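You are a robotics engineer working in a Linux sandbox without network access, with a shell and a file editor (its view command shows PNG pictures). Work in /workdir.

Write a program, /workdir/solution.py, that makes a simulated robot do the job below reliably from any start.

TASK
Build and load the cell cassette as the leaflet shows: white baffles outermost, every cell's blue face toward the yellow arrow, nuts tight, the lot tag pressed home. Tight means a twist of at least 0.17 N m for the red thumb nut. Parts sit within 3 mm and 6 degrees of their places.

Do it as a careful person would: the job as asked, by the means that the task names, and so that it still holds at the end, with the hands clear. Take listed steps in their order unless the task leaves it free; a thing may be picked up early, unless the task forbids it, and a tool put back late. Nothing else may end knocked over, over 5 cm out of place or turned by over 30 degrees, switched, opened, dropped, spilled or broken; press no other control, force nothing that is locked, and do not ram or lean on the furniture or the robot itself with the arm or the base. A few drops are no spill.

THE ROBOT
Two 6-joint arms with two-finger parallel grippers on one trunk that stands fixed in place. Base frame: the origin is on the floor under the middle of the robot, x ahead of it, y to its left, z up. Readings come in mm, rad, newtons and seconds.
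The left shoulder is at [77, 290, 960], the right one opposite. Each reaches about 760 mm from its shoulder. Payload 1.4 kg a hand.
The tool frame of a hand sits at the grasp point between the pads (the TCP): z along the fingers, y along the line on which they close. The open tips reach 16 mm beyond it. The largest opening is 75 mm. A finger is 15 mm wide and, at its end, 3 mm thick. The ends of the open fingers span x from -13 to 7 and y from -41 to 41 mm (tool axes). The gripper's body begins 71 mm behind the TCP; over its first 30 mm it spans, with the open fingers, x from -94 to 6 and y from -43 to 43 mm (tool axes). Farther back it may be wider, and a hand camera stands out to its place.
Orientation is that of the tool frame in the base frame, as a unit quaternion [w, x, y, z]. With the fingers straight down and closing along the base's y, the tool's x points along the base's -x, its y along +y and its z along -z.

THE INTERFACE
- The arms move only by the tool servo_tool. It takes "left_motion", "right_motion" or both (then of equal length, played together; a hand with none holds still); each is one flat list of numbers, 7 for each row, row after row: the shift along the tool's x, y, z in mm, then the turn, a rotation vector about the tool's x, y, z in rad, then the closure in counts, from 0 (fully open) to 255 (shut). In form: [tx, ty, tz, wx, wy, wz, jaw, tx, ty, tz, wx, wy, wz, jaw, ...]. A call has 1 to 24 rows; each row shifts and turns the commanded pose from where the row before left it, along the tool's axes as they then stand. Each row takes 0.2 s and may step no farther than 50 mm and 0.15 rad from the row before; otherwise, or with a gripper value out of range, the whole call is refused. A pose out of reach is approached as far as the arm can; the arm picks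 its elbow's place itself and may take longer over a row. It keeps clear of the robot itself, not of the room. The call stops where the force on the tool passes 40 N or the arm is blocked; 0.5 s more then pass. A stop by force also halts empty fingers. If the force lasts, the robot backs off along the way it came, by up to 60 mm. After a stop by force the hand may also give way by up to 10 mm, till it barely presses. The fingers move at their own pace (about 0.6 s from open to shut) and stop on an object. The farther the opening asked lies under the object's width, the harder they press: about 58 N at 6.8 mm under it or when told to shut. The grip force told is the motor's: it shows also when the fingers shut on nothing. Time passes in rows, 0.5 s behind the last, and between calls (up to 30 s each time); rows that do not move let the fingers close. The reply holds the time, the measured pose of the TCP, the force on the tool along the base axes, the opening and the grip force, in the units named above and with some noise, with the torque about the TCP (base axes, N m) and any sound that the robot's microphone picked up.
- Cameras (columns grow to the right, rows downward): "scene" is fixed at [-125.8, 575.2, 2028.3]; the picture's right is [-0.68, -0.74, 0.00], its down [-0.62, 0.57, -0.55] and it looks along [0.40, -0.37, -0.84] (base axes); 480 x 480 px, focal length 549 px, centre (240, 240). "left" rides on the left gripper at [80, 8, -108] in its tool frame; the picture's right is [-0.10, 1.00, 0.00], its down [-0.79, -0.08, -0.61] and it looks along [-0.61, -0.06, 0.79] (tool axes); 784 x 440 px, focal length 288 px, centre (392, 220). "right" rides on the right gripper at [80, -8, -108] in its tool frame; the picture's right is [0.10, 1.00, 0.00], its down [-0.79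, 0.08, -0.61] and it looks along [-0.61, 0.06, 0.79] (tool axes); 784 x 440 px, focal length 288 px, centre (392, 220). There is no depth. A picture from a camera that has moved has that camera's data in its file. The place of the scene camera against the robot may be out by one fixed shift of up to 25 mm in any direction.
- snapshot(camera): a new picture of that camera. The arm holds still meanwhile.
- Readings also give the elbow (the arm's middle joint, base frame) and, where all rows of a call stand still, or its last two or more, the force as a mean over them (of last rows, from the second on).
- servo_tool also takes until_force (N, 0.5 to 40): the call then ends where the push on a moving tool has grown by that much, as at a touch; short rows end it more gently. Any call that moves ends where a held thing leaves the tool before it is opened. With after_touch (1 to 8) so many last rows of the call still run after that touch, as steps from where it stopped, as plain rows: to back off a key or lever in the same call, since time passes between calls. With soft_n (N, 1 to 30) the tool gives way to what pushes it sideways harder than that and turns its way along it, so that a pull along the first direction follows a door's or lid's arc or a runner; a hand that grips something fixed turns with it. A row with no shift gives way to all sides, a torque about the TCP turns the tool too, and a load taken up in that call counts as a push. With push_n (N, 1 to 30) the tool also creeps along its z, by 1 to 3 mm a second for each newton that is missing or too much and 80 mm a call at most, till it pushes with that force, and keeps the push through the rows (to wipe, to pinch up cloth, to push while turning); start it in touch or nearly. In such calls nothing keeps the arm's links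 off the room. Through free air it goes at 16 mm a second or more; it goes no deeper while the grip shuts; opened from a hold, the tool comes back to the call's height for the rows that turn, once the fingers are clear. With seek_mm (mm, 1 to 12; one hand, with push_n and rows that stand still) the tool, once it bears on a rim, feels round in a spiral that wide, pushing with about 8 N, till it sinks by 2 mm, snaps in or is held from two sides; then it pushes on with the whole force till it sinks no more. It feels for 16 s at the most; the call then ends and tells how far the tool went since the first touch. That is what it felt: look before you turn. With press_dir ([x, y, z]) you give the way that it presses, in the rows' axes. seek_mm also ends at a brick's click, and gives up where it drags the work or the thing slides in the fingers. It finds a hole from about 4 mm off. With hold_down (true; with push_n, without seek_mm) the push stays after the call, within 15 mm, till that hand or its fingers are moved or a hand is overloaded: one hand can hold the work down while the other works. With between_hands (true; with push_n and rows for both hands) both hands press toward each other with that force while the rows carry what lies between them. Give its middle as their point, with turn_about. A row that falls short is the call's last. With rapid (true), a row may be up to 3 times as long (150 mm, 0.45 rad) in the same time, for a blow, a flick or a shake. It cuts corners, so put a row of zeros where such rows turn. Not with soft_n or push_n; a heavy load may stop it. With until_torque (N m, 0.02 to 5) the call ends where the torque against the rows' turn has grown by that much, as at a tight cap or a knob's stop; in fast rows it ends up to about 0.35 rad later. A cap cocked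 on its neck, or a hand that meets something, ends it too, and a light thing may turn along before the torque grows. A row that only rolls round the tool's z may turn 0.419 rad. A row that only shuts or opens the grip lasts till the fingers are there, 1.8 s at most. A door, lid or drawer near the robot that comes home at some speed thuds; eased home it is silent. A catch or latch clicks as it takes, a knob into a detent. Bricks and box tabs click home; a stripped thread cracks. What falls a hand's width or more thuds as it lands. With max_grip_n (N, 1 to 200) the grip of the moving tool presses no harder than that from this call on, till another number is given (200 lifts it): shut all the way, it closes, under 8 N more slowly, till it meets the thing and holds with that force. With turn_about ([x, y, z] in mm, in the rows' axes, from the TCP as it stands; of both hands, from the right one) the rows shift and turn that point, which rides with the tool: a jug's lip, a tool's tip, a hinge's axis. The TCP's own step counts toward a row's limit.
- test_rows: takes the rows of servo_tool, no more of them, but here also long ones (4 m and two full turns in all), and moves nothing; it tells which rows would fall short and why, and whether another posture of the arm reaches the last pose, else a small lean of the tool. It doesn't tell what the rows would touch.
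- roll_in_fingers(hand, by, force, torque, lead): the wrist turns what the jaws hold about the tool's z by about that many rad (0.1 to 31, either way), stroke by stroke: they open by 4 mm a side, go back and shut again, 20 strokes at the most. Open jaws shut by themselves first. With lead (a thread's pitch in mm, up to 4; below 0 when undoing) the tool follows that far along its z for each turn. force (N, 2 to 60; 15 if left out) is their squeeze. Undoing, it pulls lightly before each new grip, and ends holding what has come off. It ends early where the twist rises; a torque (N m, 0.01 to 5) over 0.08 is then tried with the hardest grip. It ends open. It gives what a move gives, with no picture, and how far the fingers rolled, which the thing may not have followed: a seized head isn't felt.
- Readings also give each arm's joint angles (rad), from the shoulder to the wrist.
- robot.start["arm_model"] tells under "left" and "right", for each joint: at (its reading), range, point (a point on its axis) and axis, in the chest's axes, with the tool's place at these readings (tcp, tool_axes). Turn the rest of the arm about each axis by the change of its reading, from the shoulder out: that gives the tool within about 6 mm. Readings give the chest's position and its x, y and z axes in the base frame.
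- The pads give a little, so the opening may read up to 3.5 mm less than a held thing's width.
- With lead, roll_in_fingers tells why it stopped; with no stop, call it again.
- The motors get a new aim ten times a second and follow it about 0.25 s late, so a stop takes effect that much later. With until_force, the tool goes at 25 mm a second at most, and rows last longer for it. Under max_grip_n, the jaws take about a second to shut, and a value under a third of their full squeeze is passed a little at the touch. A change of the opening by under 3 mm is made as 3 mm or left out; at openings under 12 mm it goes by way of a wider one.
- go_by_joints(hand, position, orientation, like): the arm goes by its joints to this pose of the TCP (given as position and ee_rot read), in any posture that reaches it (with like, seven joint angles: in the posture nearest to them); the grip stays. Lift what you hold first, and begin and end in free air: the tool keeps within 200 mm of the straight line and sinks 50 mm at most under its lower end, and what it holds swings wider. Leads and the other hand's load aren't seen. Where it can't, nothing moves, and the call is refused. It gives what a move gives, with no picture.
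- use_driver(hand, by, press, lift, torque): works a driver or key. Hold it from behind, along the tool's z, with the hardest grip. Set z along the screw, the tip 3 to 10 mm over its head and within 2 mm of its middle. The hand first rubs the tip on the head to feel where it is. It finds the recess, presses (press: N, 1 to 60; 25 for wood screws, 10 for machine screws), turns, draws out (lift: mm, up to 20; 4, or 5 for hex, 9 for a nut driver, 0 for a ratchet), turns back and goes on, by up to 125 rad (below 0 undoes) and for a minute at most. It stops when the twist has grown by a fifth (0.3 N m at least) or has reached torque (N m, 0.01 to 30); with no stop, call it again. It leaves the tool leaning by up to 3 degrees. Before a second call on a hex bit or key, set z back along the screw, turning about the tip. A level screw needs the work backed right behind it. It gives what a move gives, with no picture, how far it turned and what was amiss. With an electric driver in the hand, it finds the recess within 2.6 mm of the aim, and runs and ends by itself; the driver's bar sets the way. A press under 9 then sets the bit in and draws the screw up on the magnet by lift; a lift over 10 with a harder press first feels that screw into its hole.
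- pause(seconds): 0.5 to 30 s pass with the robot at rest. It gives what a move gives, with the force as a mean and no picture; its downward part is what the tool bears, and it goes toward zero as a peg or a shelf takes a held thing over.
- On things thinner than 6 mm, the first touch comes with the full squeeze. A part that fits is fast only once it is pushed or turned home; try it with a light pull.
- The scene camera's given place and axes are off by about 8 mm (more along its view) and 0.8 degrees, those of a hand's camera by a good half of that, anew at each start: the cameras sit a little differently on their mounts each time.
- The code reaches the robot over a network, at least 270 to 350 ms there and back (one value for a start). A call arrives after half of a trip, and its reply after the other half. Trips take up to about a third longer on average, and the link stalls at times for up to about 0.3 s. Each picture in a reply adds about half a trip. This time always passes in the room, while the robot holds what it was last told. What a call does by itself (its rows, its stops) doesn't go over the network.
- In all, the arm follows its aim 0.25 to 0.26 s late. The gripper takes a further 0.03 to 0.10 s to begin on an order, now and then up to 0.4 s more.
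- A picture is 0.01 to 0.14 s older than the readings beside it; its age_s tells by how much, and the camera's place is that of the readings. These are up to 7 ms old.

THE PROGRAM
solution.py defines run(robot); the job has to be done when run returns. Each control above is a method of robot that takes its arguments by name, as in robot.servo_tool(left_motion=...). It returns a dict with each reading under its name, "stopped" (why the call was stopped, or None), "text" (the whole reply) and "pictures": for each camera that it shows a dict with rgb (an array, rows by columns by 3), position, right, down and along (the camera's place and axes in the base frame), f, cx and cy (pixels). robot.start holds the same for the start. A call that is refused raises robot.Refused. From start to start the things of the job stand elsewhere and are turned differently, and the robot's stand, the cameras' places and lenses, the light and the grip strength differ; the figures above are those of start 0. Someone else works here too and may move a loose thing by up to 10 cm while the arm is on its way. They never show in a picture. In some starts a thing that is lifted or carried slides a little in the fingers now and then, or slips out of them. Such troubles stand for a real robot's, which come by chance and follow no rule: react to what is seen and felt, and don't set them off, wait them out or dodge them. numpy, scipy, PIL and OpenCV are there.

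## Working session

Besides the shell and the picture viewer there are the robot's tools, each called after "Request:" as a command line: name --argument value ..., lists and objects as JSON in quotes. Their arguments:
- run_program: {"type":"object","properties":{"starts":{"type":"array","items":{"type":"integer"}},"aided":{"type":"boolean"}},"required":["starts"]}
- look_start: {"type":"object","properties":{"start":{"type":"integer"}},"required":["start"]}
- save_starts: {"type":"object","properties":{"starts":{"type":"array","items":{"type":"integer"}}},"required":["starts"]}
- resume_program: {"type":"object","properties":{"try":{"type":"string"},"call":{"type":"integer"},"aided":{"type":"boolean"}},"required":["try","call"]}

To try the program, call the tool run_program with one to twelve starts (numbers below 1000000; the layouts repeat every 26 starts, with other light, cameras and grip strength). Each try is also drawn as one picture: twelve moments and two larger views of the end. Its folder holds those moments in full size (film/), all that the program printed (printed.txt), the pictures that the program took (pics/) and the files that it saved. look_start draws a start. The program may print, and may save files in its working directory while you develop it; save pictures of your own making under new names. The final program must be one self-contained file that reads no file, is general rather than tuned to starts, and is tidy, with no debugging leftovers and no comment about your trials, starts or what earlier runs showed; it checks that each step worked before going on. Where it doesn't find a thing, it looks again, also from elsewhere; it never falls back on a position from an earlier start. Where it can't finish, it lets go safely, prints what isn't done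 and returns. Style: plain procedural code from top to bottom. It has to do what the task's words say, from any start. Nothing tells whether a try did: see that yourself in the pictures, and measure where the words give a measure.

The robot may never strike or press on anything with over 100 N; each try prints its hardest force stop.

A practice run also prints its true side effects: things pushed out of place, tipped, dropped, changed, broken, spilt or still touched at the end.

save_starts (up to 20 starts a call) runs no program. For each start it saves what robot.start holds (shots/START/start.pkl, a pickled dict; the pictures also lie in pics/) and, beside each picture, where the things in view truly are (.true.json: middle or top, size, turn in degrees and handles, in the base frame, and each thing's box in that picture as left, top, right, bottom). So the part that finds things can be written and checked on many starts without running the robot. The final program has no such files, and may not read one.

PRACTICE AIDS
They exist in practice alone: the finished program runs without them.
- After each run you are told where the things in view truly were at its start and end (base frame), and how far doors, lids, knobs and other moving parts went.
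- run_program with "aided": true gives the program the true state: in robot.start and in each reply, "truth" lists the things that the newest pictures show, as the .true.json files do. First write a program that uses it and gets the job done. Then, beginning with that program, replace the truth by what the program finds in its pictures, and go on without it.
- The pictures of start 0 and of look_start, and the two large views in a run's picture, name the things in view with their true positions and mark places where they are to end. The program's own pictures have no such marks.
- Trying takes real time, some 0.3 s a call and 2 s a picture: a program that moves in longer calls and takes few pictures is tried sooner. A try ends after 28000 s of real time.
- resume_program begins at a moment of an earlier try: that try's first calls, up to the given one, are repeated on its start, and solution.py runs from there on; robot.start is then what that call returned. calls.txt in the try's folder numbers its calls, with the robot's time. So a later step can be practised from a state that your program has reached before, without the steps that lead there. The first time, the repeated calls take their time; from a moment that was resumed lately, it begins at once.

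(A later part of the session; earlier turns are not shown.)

```bash
cd /workdir; cat src/60_plan.py
```

```text
# ---------------------------------------------------------------- choosing grasps and places

TIP = np.array([(7.3, 0, 14.6), (-3.9, 0, 15), (-16.7, 0, 0.3)])
LEANS = (-30, -20, -10, 0, 10, 20, 30, 38, 45, 50)
TIPPING = (-33, -15, 0, 20, 35, 48)
ABOVE = shift(z=22)
SMALL = ["comb 1", "comb 2", "bar", "nut 1", "nut 2", "tag"]
STEPS = [["tag"], ["end plate 1", "end plate 2"], ["comb 1", "comb 2"], PLATES[7:], PLATES[:7], ["bar"], ["nut 1", "nut 2"]]
CASSETTE = np.array([[(-124, -84, 0), (124, 84, 77)], [(-128, -13, 0), (128, 13, 101)]], float)
mounted, home, done, spoilt = {}, {}, set(), []


def grasp(x, y, floor, azimuth, lean):
    """The tool pose, in a thing's frame, whose pads are over (x, y) and reach down to the height floor."""
    tool = tool_at(0, 0, 0, azimuth * DEG, lean * DEG)
    return shift(*(x, y) - carry(tool, (0, 0, 8))[:2], floor - carry(tool, TIP)[:, 2].min()) @ tool


def grasps(spots, floor, azimuths, leans=LEANS):
    return [(grasp(x, y, floor, azimuth, lean), math.hypot(x, y) / 40 + (lean / 30) ** 2)
            for (x, y), azimuth, lean in itertools.product(spots, azimuths, leans)]


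def tag_grasps():
    """Grasps of the lying tag's head that leave its stem free; the steep ones let the hand stand it up."""
    found = []
    for azimuth, lean in itertools.product((0, 180), (-35, -33, -20, 0, 20, 35, 44, 47, 50)):
        tool = grasp(0, 0, 3, azimuth, lean)
        found.append((inverse(RESTS["tag"][0]) @ shift(-1.85 - carry(tool, TIP)[:, 0].min()) @ tool, (lean / 30) ** 2))
    return found


def handling(width, lift, choices, entry=0.0, depth=0.0, tips=((0, 0, 0),), slack=(1.1, 1.1)):
    """How a kind of thing is handled.

    It is so wide in the grip and comes free after that lift. At the height entry over its seat its
    tips meet their openings, which they may miss by the slack along its x and y; it sinks freely
    to the height depth.
    """
    poses, costs = map(np.array, zip(*choices))
    return {"width": width, "jaws": min(width + 14, 75), "lift": lift, "grasps": poses, "costs": costs, "entry": entry,
            "depth": depth, "tips": np.array(tips, float), "slack": np.array(slack), "sink": 0.0, "squeeze": 200}


def makeshift(rest, width, choices, **special):
    """A way to take a part that rests about like this, with grasps that are given over the table."""
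    return dict(handling(width, 22, [(inverse(rest) @ pose, cost) for pose, cost in choices]), rest=rest, **special)


def plate_makeshifts(name, floor, **special):
    """Ways to take a plate: by its edges where it lies flat, by its faces where it stands on a wrong edge."""
    thick, length, tall = MODELS[name]["high"] - MODELS[name]["low"]
    spots = [(0, y) for y in range(-60, 61, 15)]
    return [makeshift(rest, tall, grasps(spots, floor, (90, -90)), **special) for rest in RESTS[name][1:]] \
        + [makeshift(resting(name, turn(X, angle * DEG)), thick, grasps(along, top - 15, (90, -90)))
           for angle, along, top in ((90, spots[3:6], length), (-90, spots[3:6], length), (180, spots, tall))]


ALONG_PLATE, AT_STUDS = [(0, y) for y in range(-45, 46, 15)], [(-STUD, 0, 0), (STUD, 0, 0)]
ALONG_COMB, ROUND_MIDDLE = [(x, 0) for x in range(-77, 78, 22)], [(x, 0) for x in (-4, 0, 4)]
PLATE_HANDLING = handling(3, 28, grasps(ALONG_PLATE, 49, (90, -90)), 58, 0, [(0, -64, 0), (0, 64, 0)], (2.0, 1.1))
HANDLING = {
    "cell": PLATE_HANDLING,
    "baffle": PLATE_HANDLING,
    "end plate": handling(12, 22, grasps(ALONG_PLATE, 47, (90, -90)), 91),
    "comb": handling(18, 22, grasps(ALONG_COMB, 3, (0, 180)), 22, 0, AT_STUDS, (1.2, 1.6)),
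    "bar": handling(22, 22, grasps([(x, 0) for x in range(-80, 81, 20)], 2.5, (0, 180)), 25, 0, AT_STUDS),
    "nut": handling(25, 22, grasps([(0, 0)], 3, range(0, 360, 15)), 15, 5.8),
    "tag": handling(16.6, 22, tag_grasps(), 10, 7.5, [(0, 0, -10)], (0.8, 0.8)),
}
MAKESHIFT = {
    "tag": [makeshift(RESTS["tag"][0], 24, grasps([(0, 0)], 2.6, (90, -90))),
            makeshift(RESTS["tag"][1], 16.6, grasps(ROUND_MIDDLE, 2.6, (0, 180), TIPPING))],
    "nut": [makeshift(rest, 25, grasps(ROUND_MIDDLE, floor, (0, 180), TIPPING))
            for rest, floor in zip(RESTS["nut"][1:], (5, 5, 2.6))],
    "comb": [makeshift(rest, width, grasps(ALONG_COMB, 3, (0, 180))) for rest, width in zip(RESTS["comb"][1:], (14, 14, 18))],
    "bar": [makeshift(RESTS["bar"][1], 10, grasps(ALONG_COMB, 7, (0, 180)))],
    "end plate": plate_makeshifts("end plate", 4),
    "cell": plate_makeshifts("cell", 5.5, sink=7.0, squeeze=25),
    "baffle": plate_makeshifts("baffle", 5.5, sink=7.0, squeeze=25),
}
AT_THE_ENDS = {"comb": [handling(9.5, 22, grasps([(-116, -4.1), (116, -4.1)], 3, (0, 180)))],
               "bar": [handling(22, 22, grasps([(-116, 0), (116, 0)], 2.5, (0, 180)))]}
LIKE_A_PEN = np.array([grasp(-92, 0, -2, 0, 90), grasp(92, 0, -2, 180, 90)])
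TAG_PRESS = handling(16.6, 0, [(pose, abs(math.acos(-pose[2, 2]) - 0.2) * 8)
                               for pose, _ in grasps([(0, 0)], 5, range(0, 360, 15), (0, 11, 20, 28, 36))])


def seats(name):
    """The places on the base that are still open to a part, each with the turns that it may take there."""
    ends = {"tag": [shift(*TAG_HOLE, 16)], "bar": [shift(z=76)],
            "end plate": [shift(k * STUD, 0, 10) for k in (-1, 1)],
            "nut": [shift(k * STUD, 0, 86) for k in (-1, 1)],
            "comb": [turn(Z, a) @ shift(0, -66.5, 54) for a in (0, math.pi)],
            "baffle": [shift(k * PITCH, 0, 10) for k in (-4, 4)],
            "cell": [shift(k * PITCH, 0, 10) for k in range(-3, 4)]}[kind(name)]
    turns = {"tag": 24, "nut": 12, "comb": 1, "cell": 1}.get(kind(name), 2)
    taken = [local[other][:2, 3] for other in family("base") if kind(other) == kind(name) and other != name]
    return np.array([[pose @ turn(Z, 2 * math.pi * k / turns) for k in range(turns)] for pose in ends
                     if all(norm(pose[:2, 3] - at) > 10 for at in taken)])


def ease(hand, tools, rise=0.0):
    """The leeway of the joints at many tool poses, and this far above them."""
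    return np.min([leeway(joints_for(hand, shift(z=z) @ tools)) for z in {0, rise}], 0)


def first_in_reach(hand, tools):
    return next((tool for tool in tools if ease(hand, tool) > 0), tools[-1])


def raised(tool, z=22.0):
    """A tool pose that is this much higher in the plane of the pads."""
    up = UP - tool[:3, 1] * tool[2, 1]
    return shift(*z * up / max(norm(up), 0.1)) @ tool


def stand_off(hand, tool):
    """The pose from which a hand comes to a grasp: above it, and as far back as the arm allows."""
    return first_in_reach(hand, [raised(tool) @ shift(z=-back) for back in (30, 20, 10, 0)])


def strain(spare):
    return 0.25 / (0.04 + np.clip(spare, 0, 0.4))


def room_for(hand, *ignored):
    """The obstacles that stay when the other hand has made way."""
    return obstacles(hand, family(OTHER[hand]) + list(ignored))


def has_room(hand, tool, width, room):
    """Whether the hand keeps clear of everything on its way down to this pose."""
    fingers = hand_points(hand, width, [hand + part for part in (" finger a", " finger b", " heel a", " heel b")])
    others = hand_points(hand, width, [hand + " carriage", hand + " body", hand + " camera"])
    return all(gap(carry(pose, fingers), room) > 1.8 and gap(carry(pose, others), room) > 7
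               for pose in (tool, raised(tool, 11), raised(tool) @ shift(z=-30)))


def lift(name, how):
    """How far a thing must rise to come free."""
    on_base = parent[name] == "base" or name in fallen and apart(*(footprint(n, world(n)) for n in (name, "base"))) < 0
    return max(how["lift"], on_base * (how["entry"] + 6))


def open_grasps(name, how, built=False):
    """For each hand and each grasp of a thing where it is: the joints' leeway, or -1 if it is not open.

    With built, the hand must also keep clear of the finished cassette.
    """
    tools = world(name) @ how["grasps"]
    spare = {hand: np.full(len(tools), -1.0) for hand in HANDS}
    if parent[name] in HANDS:
        spare[parent[name]][:] = 1
        return spare
    for hand in HANDS:
        room = room_for(hand) + [obstacle(world("base"), CASSETTE)] * built
        for k, s in enumerate(ease(hand, tools, lift(name, how))):
            if s > 0.02 and has_room(hand, tools[k], how["jaws"], room):
                spare[hand][k] = s
    return spare


def as_held(name, how):
    """A way of handling a thing, narrowed to the present grasp if it is in a hand."""
    if parent[name] not in HANDS:
        return how
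    return dict(how, grasps=inverse(local[name])[None], costs=np.zeros(1), jaws=min(opening[parent[name]] + 14, 75))


def held_as_usual(name):
    """Whether a part is held in a way that it can be mounted with."""
    return np.trace(local[name][:3, :3] @ HANDLING[kind(name)]["grasps"][:, :3, :3], axis1=1, axis2=2).max() > 2.75


def side_of(name):
    """The number of the resting pose that a part is nearest to."""
    return int(np.argmax([world(name)[2, :3] @ rest[2, :3] for rest in RESTS[kind(name)]]))


def ways_to_take(name):
    return [HANDLING[kind(name)]] + [how for how in MAKESHIFT[kind(name)] if world(name)[2, :3] @ how["rest"][2, :3] > 0.64]


def graspable(name, built=False):
    return any((spare > 0).any() for how in ways_to_take(name) for spare in open_grasps(name, how, built).values())


@contextlib.contextmanager
def supposing(name, pose, gone=()):
    """For planning: lets a thing lie at this pose on the table for a while, and others be out of the way."""
    before = dict(parent), dict(local)
    parent[name], local[name] = None, pose
    local.update({other: shift(5000) for other in gone})
    try:
        yield
    finally:
        parent.update(before[0])
        local.update(before[1])


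def plan(name, how, start, goals, rise, along=None):
    """The best way to take a thing, by the grasps open at the start, to one of many poses from that far above.

    Another thing may move along with it. Tool poses at which something went wrong come last. Returns
    the cost, the hand, the grasp and the goal's index, or None.
    """
    options = []
    for hand in HANDS:
        usable = np.flatnonzero(start[hand] > 0.02)
        spare = np.minimum(start[hand][usable], ease(hand, goals[:, None] @ how["grasps"][usable], rise))
        cost = how["costs"][usable] + strain(spare)
        options += [(cost[i, j], hand, usable[j], i) for i, j in np.argwhere(spare > 0.02)]
    rooms = {hand: room_for(hand, *family(along or name)) for hand in HANDS}
    best = None
    for cost, hand, j, i in sorted(options)[:400]:
        hold = how["grasps"][j]
        if best and cost > best[0]:
            break
        cost += 2 * sum(stride(pose @ hold, tool) < 45 for tool in spoilt for pose in (world(name), goals[i]))
        if (not best or cost < best[0]) and has_room(hand, goals[i] @ hold, how["jaws"], rooms[hand]):
            best = cost, hand, hold, i
    return best


def plan_mounting(name, start, places):
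    how = as_held(name, HANDLING[kind(name)])
    return plan(name, how, start, world("base") @ shift(z=how["depth"]) @ places, how["entry"] + 6 - how["depth"])


def stroke_holds(hand, nut, lean):
    """Grasps all round a nut in clockwise order, five degrees apart, centred on the way from the shoulder."""
    facing = np.arctan2(nut[..., 1, 3] - 300 * SIDE[hand], nut[..., 0, 3] - 60) - np.arctan2(nut[..., 1, 0], nut[..., 0, 0])
    return level_poses(0, 0, facing[..., None] + np.arange(100, -101, -5) * DEG, 0) @ grasp(0, 0, 4.5, 0, lean)


def best_stroke(nut):
    """The hand and its grasps, in clockwise order, that turn a nut at this pose the farthest."""
    best = -np.inf, None, None
    for hand, lean in itertools.product(HANDS, (0, 10, 20, 30, 38)):
        holds, room = stroke_holds(hand, nut, lean), room_for(hand, "nut 1", "nut 2")
        free = np.array([spare > 0.06 and has_room(hand, nut @ hold, HANDLING["nut"]["jaws"], room)
                         for spare, hold in zip(ease(hand, nut @ holds, 15), holds)])
        for run in np.split(np.arange(len(free)), np.flatnonzero(~free)):
            run = run[free[run]]
            run = run[max(0, len(run) - 29) // 2:][:29]
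            if len(run) > 12 and len(run) - lean / 2 > best[0]:
                best = len(run) - lean / 2, hand, holds[run]
    return best[1:]


def viewpoints(name, distance):
    """Hands and free tool poses, all well apart, that point at a thing from about this far; the handiest come first."""
    options, used = [], []
    blockers = [other for other in set(shape) - astray - set(family(name)) if root(other) in shape]
    for hand, azimuth, lean, extra in itertools.product(HANDS, range(-60, 61, 30), (0, 15, 30, 45), (0, 50, 100)):
        tool = tool_at(*middle(name), azimuth * DEG, lean * DEG) @ shift(z=-distance - extra - shape[name]["high"][2] / 2)
        spare = ease(hand, tool)
        if spare > 0.03:
            shown = len(unhidden(name, rng.choice(shape[name]["at"], 40), (tool @ local[hand + " eye"])[:3, 3], blockers))
            options.append((lean / 30 + extra / 25 + abs(azimuth) / 200 + 0.05 / spare + 5 * max(0, 1 - shown / 25), hand, tool))
    for _, hand, tool in sorted(options, key=lambda option: option[0]):
        if all(stride(tool, other) > 200 for other in used) \
                and not (OTHER[hand] in held and needs_room(hand, joints_for(hand, tool))) \
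                and gap(carry(tool, hand_points(hand, opening[hand], family(hand))), room_for(hand)) > 20:
            used.append(tool)
            yield hand, tool


def side_view(hand, name):
    """A free pose, best the present one, from which a hand's camera sees what the other hand works on from the side."""
    options = [world(hand)]
    for bearing, distance, z, aside, lean in itertools.product(
            (50, 70, 90, 110, 135), (110, 160, 220, 290), (120, 165, 210), (140, 180, 220), (10, 30, 50)):
        a = SIDE[hand] * bearing * DEG
        options.append(tool_at(*middle(name)[:2] + distance * np.array([math.cos(a), math.sin(a)]), TABLE + z,
                               a + aside * DEG, lean * DEG))
    options = np.array(options)
    eyes = options @ local[hand + " eye"]
    sight = middle(name) - eyes[:, :3, 3]
    cost = norm(sight) / (0.3 + abs(sight @ world(OTHER[hand])[:3, 1]) / norm(sight))
    cost[0] *= 0.65
    room, before, points = obstacles(hand), joints[hand], hand_points(hand, opening[hand], family(hand))
    for k in np.argsort(cost):
        q = joints_for(hand, options[k])
        if norm(sight[k]) < 430 and leeway(q) > 0.05 and elbow_room(hand, q) > 190 and not needs_room(hand, q) \
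                and gap(carry(options[k], points), room) > 20:
            set_joints(hand, q)
            edges = exposed(name, eyes[k, :3, 3], set(shape) - set(family(hand)))["at"]
            rays = carry(inverse(eyes[k]) @ world(name), edges[unhidden(name, edges, eyes[k, :3, 3], family(hand))])
            set_joints(hand, before)
            if (abs(rays[:, :2]) < rays[:, 2:] * (1.15, 0.65)).all(1).sum() > max(12, 0.8 * len(edges)):
                return options[k]
    return None


def level_poses(x, y, yaw, z=TABLE):
    """Many poses that stand level."""
    x, y, yaw = np.broadcast_arrays(x, y, yaw)
    poses = np.zeros(x.shape + (4, 4)) + shift(z=z)
    poses[..., 0, 3], poses[..., 1, 3] = x, y
    poses[..., 0, 0] = poses[..., 1, 1] = np.cos(yaw)
    poses[..., 1, 0], poses[..., 0, 1] = np.sin(yaw), -np.sin(yaw)
    return poses


def apart(a, b):
    """The gap between rectangles given by their corners; below zero where they overlap."""
    a, b = np.broadcast_arrays(a, b)
    axes = np.concatenate([np.diff(a[..., :3, :], axis=-2), np.diff(b[..., :3, :], axis=-2)], -2)
    axes = np.swapaxes(axes / norm(axes)[..., None], -1, -2)
    a, b = a @ axes, b @ axes
    return np.maximum(a.min(-2) - b.max(-2), b.min(-2) - a.max(-2)).max(-1)


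def lying_about(but):
    return [name for name in shape if parent[name] is None and name != but]


def on_safe_table(patches, margin=0.0):
    low, high = state["table"]
    return ((patches > low - margin) & (patches < high + margin)).all((-1, -2))


def free_spots(name, avoid, side):
    """Poses in which a part could lie on this side, clear of all others and of these patches, with that gap.

    A round part that is being turned over may tip the last bit by itself.
    """
    low, high = state["table"]
    poses = level_poses(*rng.uniform((*low, -math.pi), (min(high[0], 600), high[1], math.pi), (30000, 3)).T)
    short = 14 * DEG * (kind(name) in ROUND and side < side_of(name))
    poses = poses @ resting(kind(name), turn(Y, short) @ RESTS[kind(name)][side])
    poses = poses[on_safe_table(footprint(name, poses))]
    patches, clear = footprint(name, poses), np.full(len(poses), 50.0)
    for patch in [footprint(other, world(other)) for other in lying_about(name)] + list(avoid):
        clear = np.minimum(clear, apart(patches, patch))
    keep = np.flatnonzero(clear > 16)[:900]
    return poses[keep], clear[keep]


def final_grasps(name):
    """For each hand and each usual grasp of a part: the joints' leeway at the handiest seat, or -1 if none is open."""
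    usual = HANDLING[kind(name)]
    goals = world("base") @ shift(z=usual["depth"]) @ seats(name).reshape(-1, 1, 4, 4) @ usual["grasps"]
    end = {hand: ease(hand, goals, usual["entry"] + 6 - usual["depth"]) for hand in HANDS}
    for hand in HANDS:
        room = room_for(hand, name)
        end[hand] = np.array([next((spare[i] for i in np.argsort(-spare) if spare[i] > 0.02
                                    and has_room(hand, tools[i], usual["jaws"], room)), -1)
                              for spare, tools in zip(end[hand].T, goals.swapaxes(0, 1))])
    return end


def plan_stopover(name, how, avoid=(), onward=True, side=0):
    """A way to a spot on the table, clear of these patches, from which a part can be taken anew to its seat.

    It is put down on that side. Without onward, it need only be graspable there. Returns the hand,
    the grasp and the spot, or None.
    """
    usual, start = HANDLING[kind(name)], open_grasps(name, how)
    spots, clear = free_spots(name, avoid, side)
    cost = 20 / clear
    for leg, grip_by, missing in ((start, how, np.inf), (final_grasps(name), usual, np.inf if onward else 12)):
        spare = np.array([np.minimum(leg[hand], ease(hand, spots[:, None] @ grip_by["grasps"], 22)) for hand in HANDS])
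        cost = cost + np.where(spare > 0.03, grip_by["costs"] + strain(spare), missing).min((0, 2))
    for k in np.argsort(cost)[:min(30, np.isfinite(cost).sum())]:
        way = plan(name, how, start, spots[[k]], 22)
        if way:
            with supposing(name, spots[k]):
                if plan_mounting(name, open_grasps(name, usual, name != "tag"), seats(name).reshape(-1, 4, 4)) if onward \
                        else graspable(name, name != "tag"):
                    return way[1], way[2], spots[k]
    return None


def plan_handover(name, how, onward, writer=None):
    """A way to take a long part and to hold it out so that the other hand can take it with a usual grasp.

    With onward, that grasp must reach a seat; but a hand given as the writer takes it like a pen.
    Returns the first hand, its grasp, the part's pose in the air and the second hand's grasp, or None.
    """
    usual, start, end, options = HANDLING[kind(name)], open_grasps(name, how), final_grasps(name), []
    if writer:
        usual, end = dict(usual, grasps=LIKE_A_PEN, costs=np.zeros(2)), {writer: 1, OTHER[writer]: -1}
    low, high = shape[name]["low"], shape[name]["high"]
    poses = np.array([shift(x, y, TABLE + z) @ turn(Z, yaw) @ twist((0, 0, 0, *rng.normal(0, tilt, 2), 0)) @ shift(*-(low + high) / 2)
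                      for x, y, z, yaw, tilt in rng.uniform((300, -120, 160, -math.pi, 0.3), (520, 120, 240, math.pi, 1.2), (2000, 5))])
    between_hands = how["grasps"][:, None] - usual["grasps"]
    crowding = np.where(norm(between_hands[..., :3, 3]) > 50, (300 / (norm(between_hands @ (-40, 0, -150, 1)) + 1)) ** 2, np.inf)
    for giver, taker in OTHER.items():
        spare = np.minimum(start[giver], ease(giver, poses[:, None] @ how["grasps"] @ shift(z=-20)))
        level_enough = abs((poses[:, None] @ how["grasps"])[..., 2, 1]) < 0.85
        giving = np.where((spare > 0.02) & level_enough, how["costs"] + strain(spare), np.inf)
        spare = ease(taker, poses[:, None] @ usual["grasps"] @ shift(z=-20))
        taking = np.where(spare > 0.1, usual["costs"] + strain(spare), np.inf) \
            + np.where(end[taker] > 0.02, strain(end[taker]), np.inf if onward else 10)
        for i, j, k in zip(range(len(poses)), np.argsort(giving)[:, :6], np.argsort(taking)[:, :12]):
            options += [(giving[i, a] + taking[i, b] + crowding[a, b], giver, i, a, b) for a, b in itertools.product(j, k)
                        if np.isfinite(giving[i, a] + taking[i, b] + crowding[a, b])]
    for _, giver, i, a, b in sorted(options)[:300]:
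        before, giving, taking = joints[giver], poses[i] @ how["grasps"][a], poses[i] @ usual["grasps"][b]
        set_joints(giver, joints_for(giver, giving))
        clear = has_room(OTHER[giver], taking, usual["jaws"] + 10, obstacles(OTHER[giver], [name])) \
            and elbow_room(OTHER[giver], joints_for(OTHER[giver], taking)) > 30
        set_joints(giver, before)
        if clear and gap(carry(giving, hand_points(giver, how["jaws"], family(giver))), room_for(giver, name)) > 24:
            return giver, how["grasps"][a], poses[i], usual["grasps"][b]
    return None


def plan_press():
    return plan("tag", TAG_PRESS, open_grasps("tag", TAG_PRESS), world("tag")[None], 0)


def choose(names):
    """The part to mount next, with its hand, grasp and seat, so that the others keep good ways too."""
    places, ways = seats(names[0]), []
    for name in names:
        start = open_grasps(name, as_held(name, HANDLING[kind(name)]))
        ways.append([plan_mounting(name, start, turns) for turns in places])
    cost = np.array([[way[0] if way else 1000 for way in row] for row in ways])
    i, j = min(zip(*linear_sum_assignment(cost)), key=lambda pair: cost[pair])
    return ways[i][j] and (names[i], *ways[i][j][1:3], places[j][ways[i][j][3]])
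```

```bash
cd /workdir; for p in "20_shapes 127" "20_shapes 138" "20_shapes 139" "30_belief 198" "45_find 124" "50_motion 239"; do set -- $p; sed -n "$(($2-1)),$(($2+1))p" src/$1.py; echo ---; done; cat final.py | head -60
```

```text
    "base": base_model(),
    "rack": model([(slab(104, 70, 0, 8), "dark")] + [(t, None) for k in (-1, 1) for t in teeth(40 * k, 50 * k, 8, 30, bevel=0)]),
    "stand": model([(slab(45, 60, 0, 8), "dark")] + [(box(x + 6.5 * i, x + 12.5 * i, 28 * k, 52 * k, 8, 23.5), "dark")
---
    "bar": model([(slab(128, 11, 0, 10), "dark")], [(circle(k * STUD, 0, 10.1, 3.8, 12), None) for k in (-1, 1)]),
    "nut": model([(rod(0, 12.5, 5, 14), "red"), (rod(0, 6.5, 0, 5, 16), None)], [(circle(0, 0, 14.1, 3.7, 12), None)], step=3),
    "tag": model([(rod(0, 8.4, 0.3, 13.7), "yellow"), (rod(0, 3.8, -9, 0.3, 16) + circle(0, 0, -10, 3, 16), "yellow")], step=2),
---
    "nut": model([(rod(0, 12.5, 5, 14), "red"), (rod(0, 6.5, 0, 5, 16), None)], [(circle(0, 0, 14.1, 3.7, 12), None)], step=3),
    "tag": model([(rod(0, 8.4, 0.3, 13.7), "yellow"), (rod(0, 3.8, -9, 0.3, 16) + circle(0, 0, -10, 3, 16), "yellow")], step=2),
}
---
    for finger, k in ((" a", s), (" b", -s)):
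        heel = [(x, y * k, z) for x, z, thick in ((-44, -27, 12), (-94, -52, 22), (-94, -66, 22), (-50, -66, 22)) for y in (0, thick)]
        add(hand + " heel" + finger, hand + " finger" + finger, np.eye(4), body=model([(heel, None)], step=2))
---
        at = table_points(view, pixels, TABLE + sample["at"][:, 2].mean())
        pixels = pixels[(at[:, 0] > 150) & (at[:, 0] < 800) & (abs(at[:, 1]) < 750) & (norm(at[:, :2] - near) < within + 130)]
        if len(pixels) > 5:
---
            break
    note("route", hand, len(best[1]), best[0], max(true_tool(hand, q)[2, 3] for q in densified(np.array([start] + best[1])))) if best[0] < 0 or hand in held else 0
    return best[1]
---
"""final.py: solution.py from src without the development calls"""
import ast,glob,sys
src=''.join(open(f).read() for f in sorted(glob.glob('/workdir/src/*.py')))
lines=src.split('\n'); drop=set()
for n in ast.walk(ast.parse(src)):
    if isinstance(n,ast.Expr):
        v=n.value.body if isinstance(n.value,ast.IfExp) else n.value
        if isinstance(v,ast.Call) and getattr(v.func,'id','') in ('note','trace','checkpoint'): drop|=set(range(n.lineno-1,n.end_lineno))
out='\n'.join(l for i,l in enumerate(lines) if i not in drop)
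compile(out,'solution.py','exec'); open(sys.argv[1] if sys.argv[1:] else '/workdir/solution.py','w').write(out)
```

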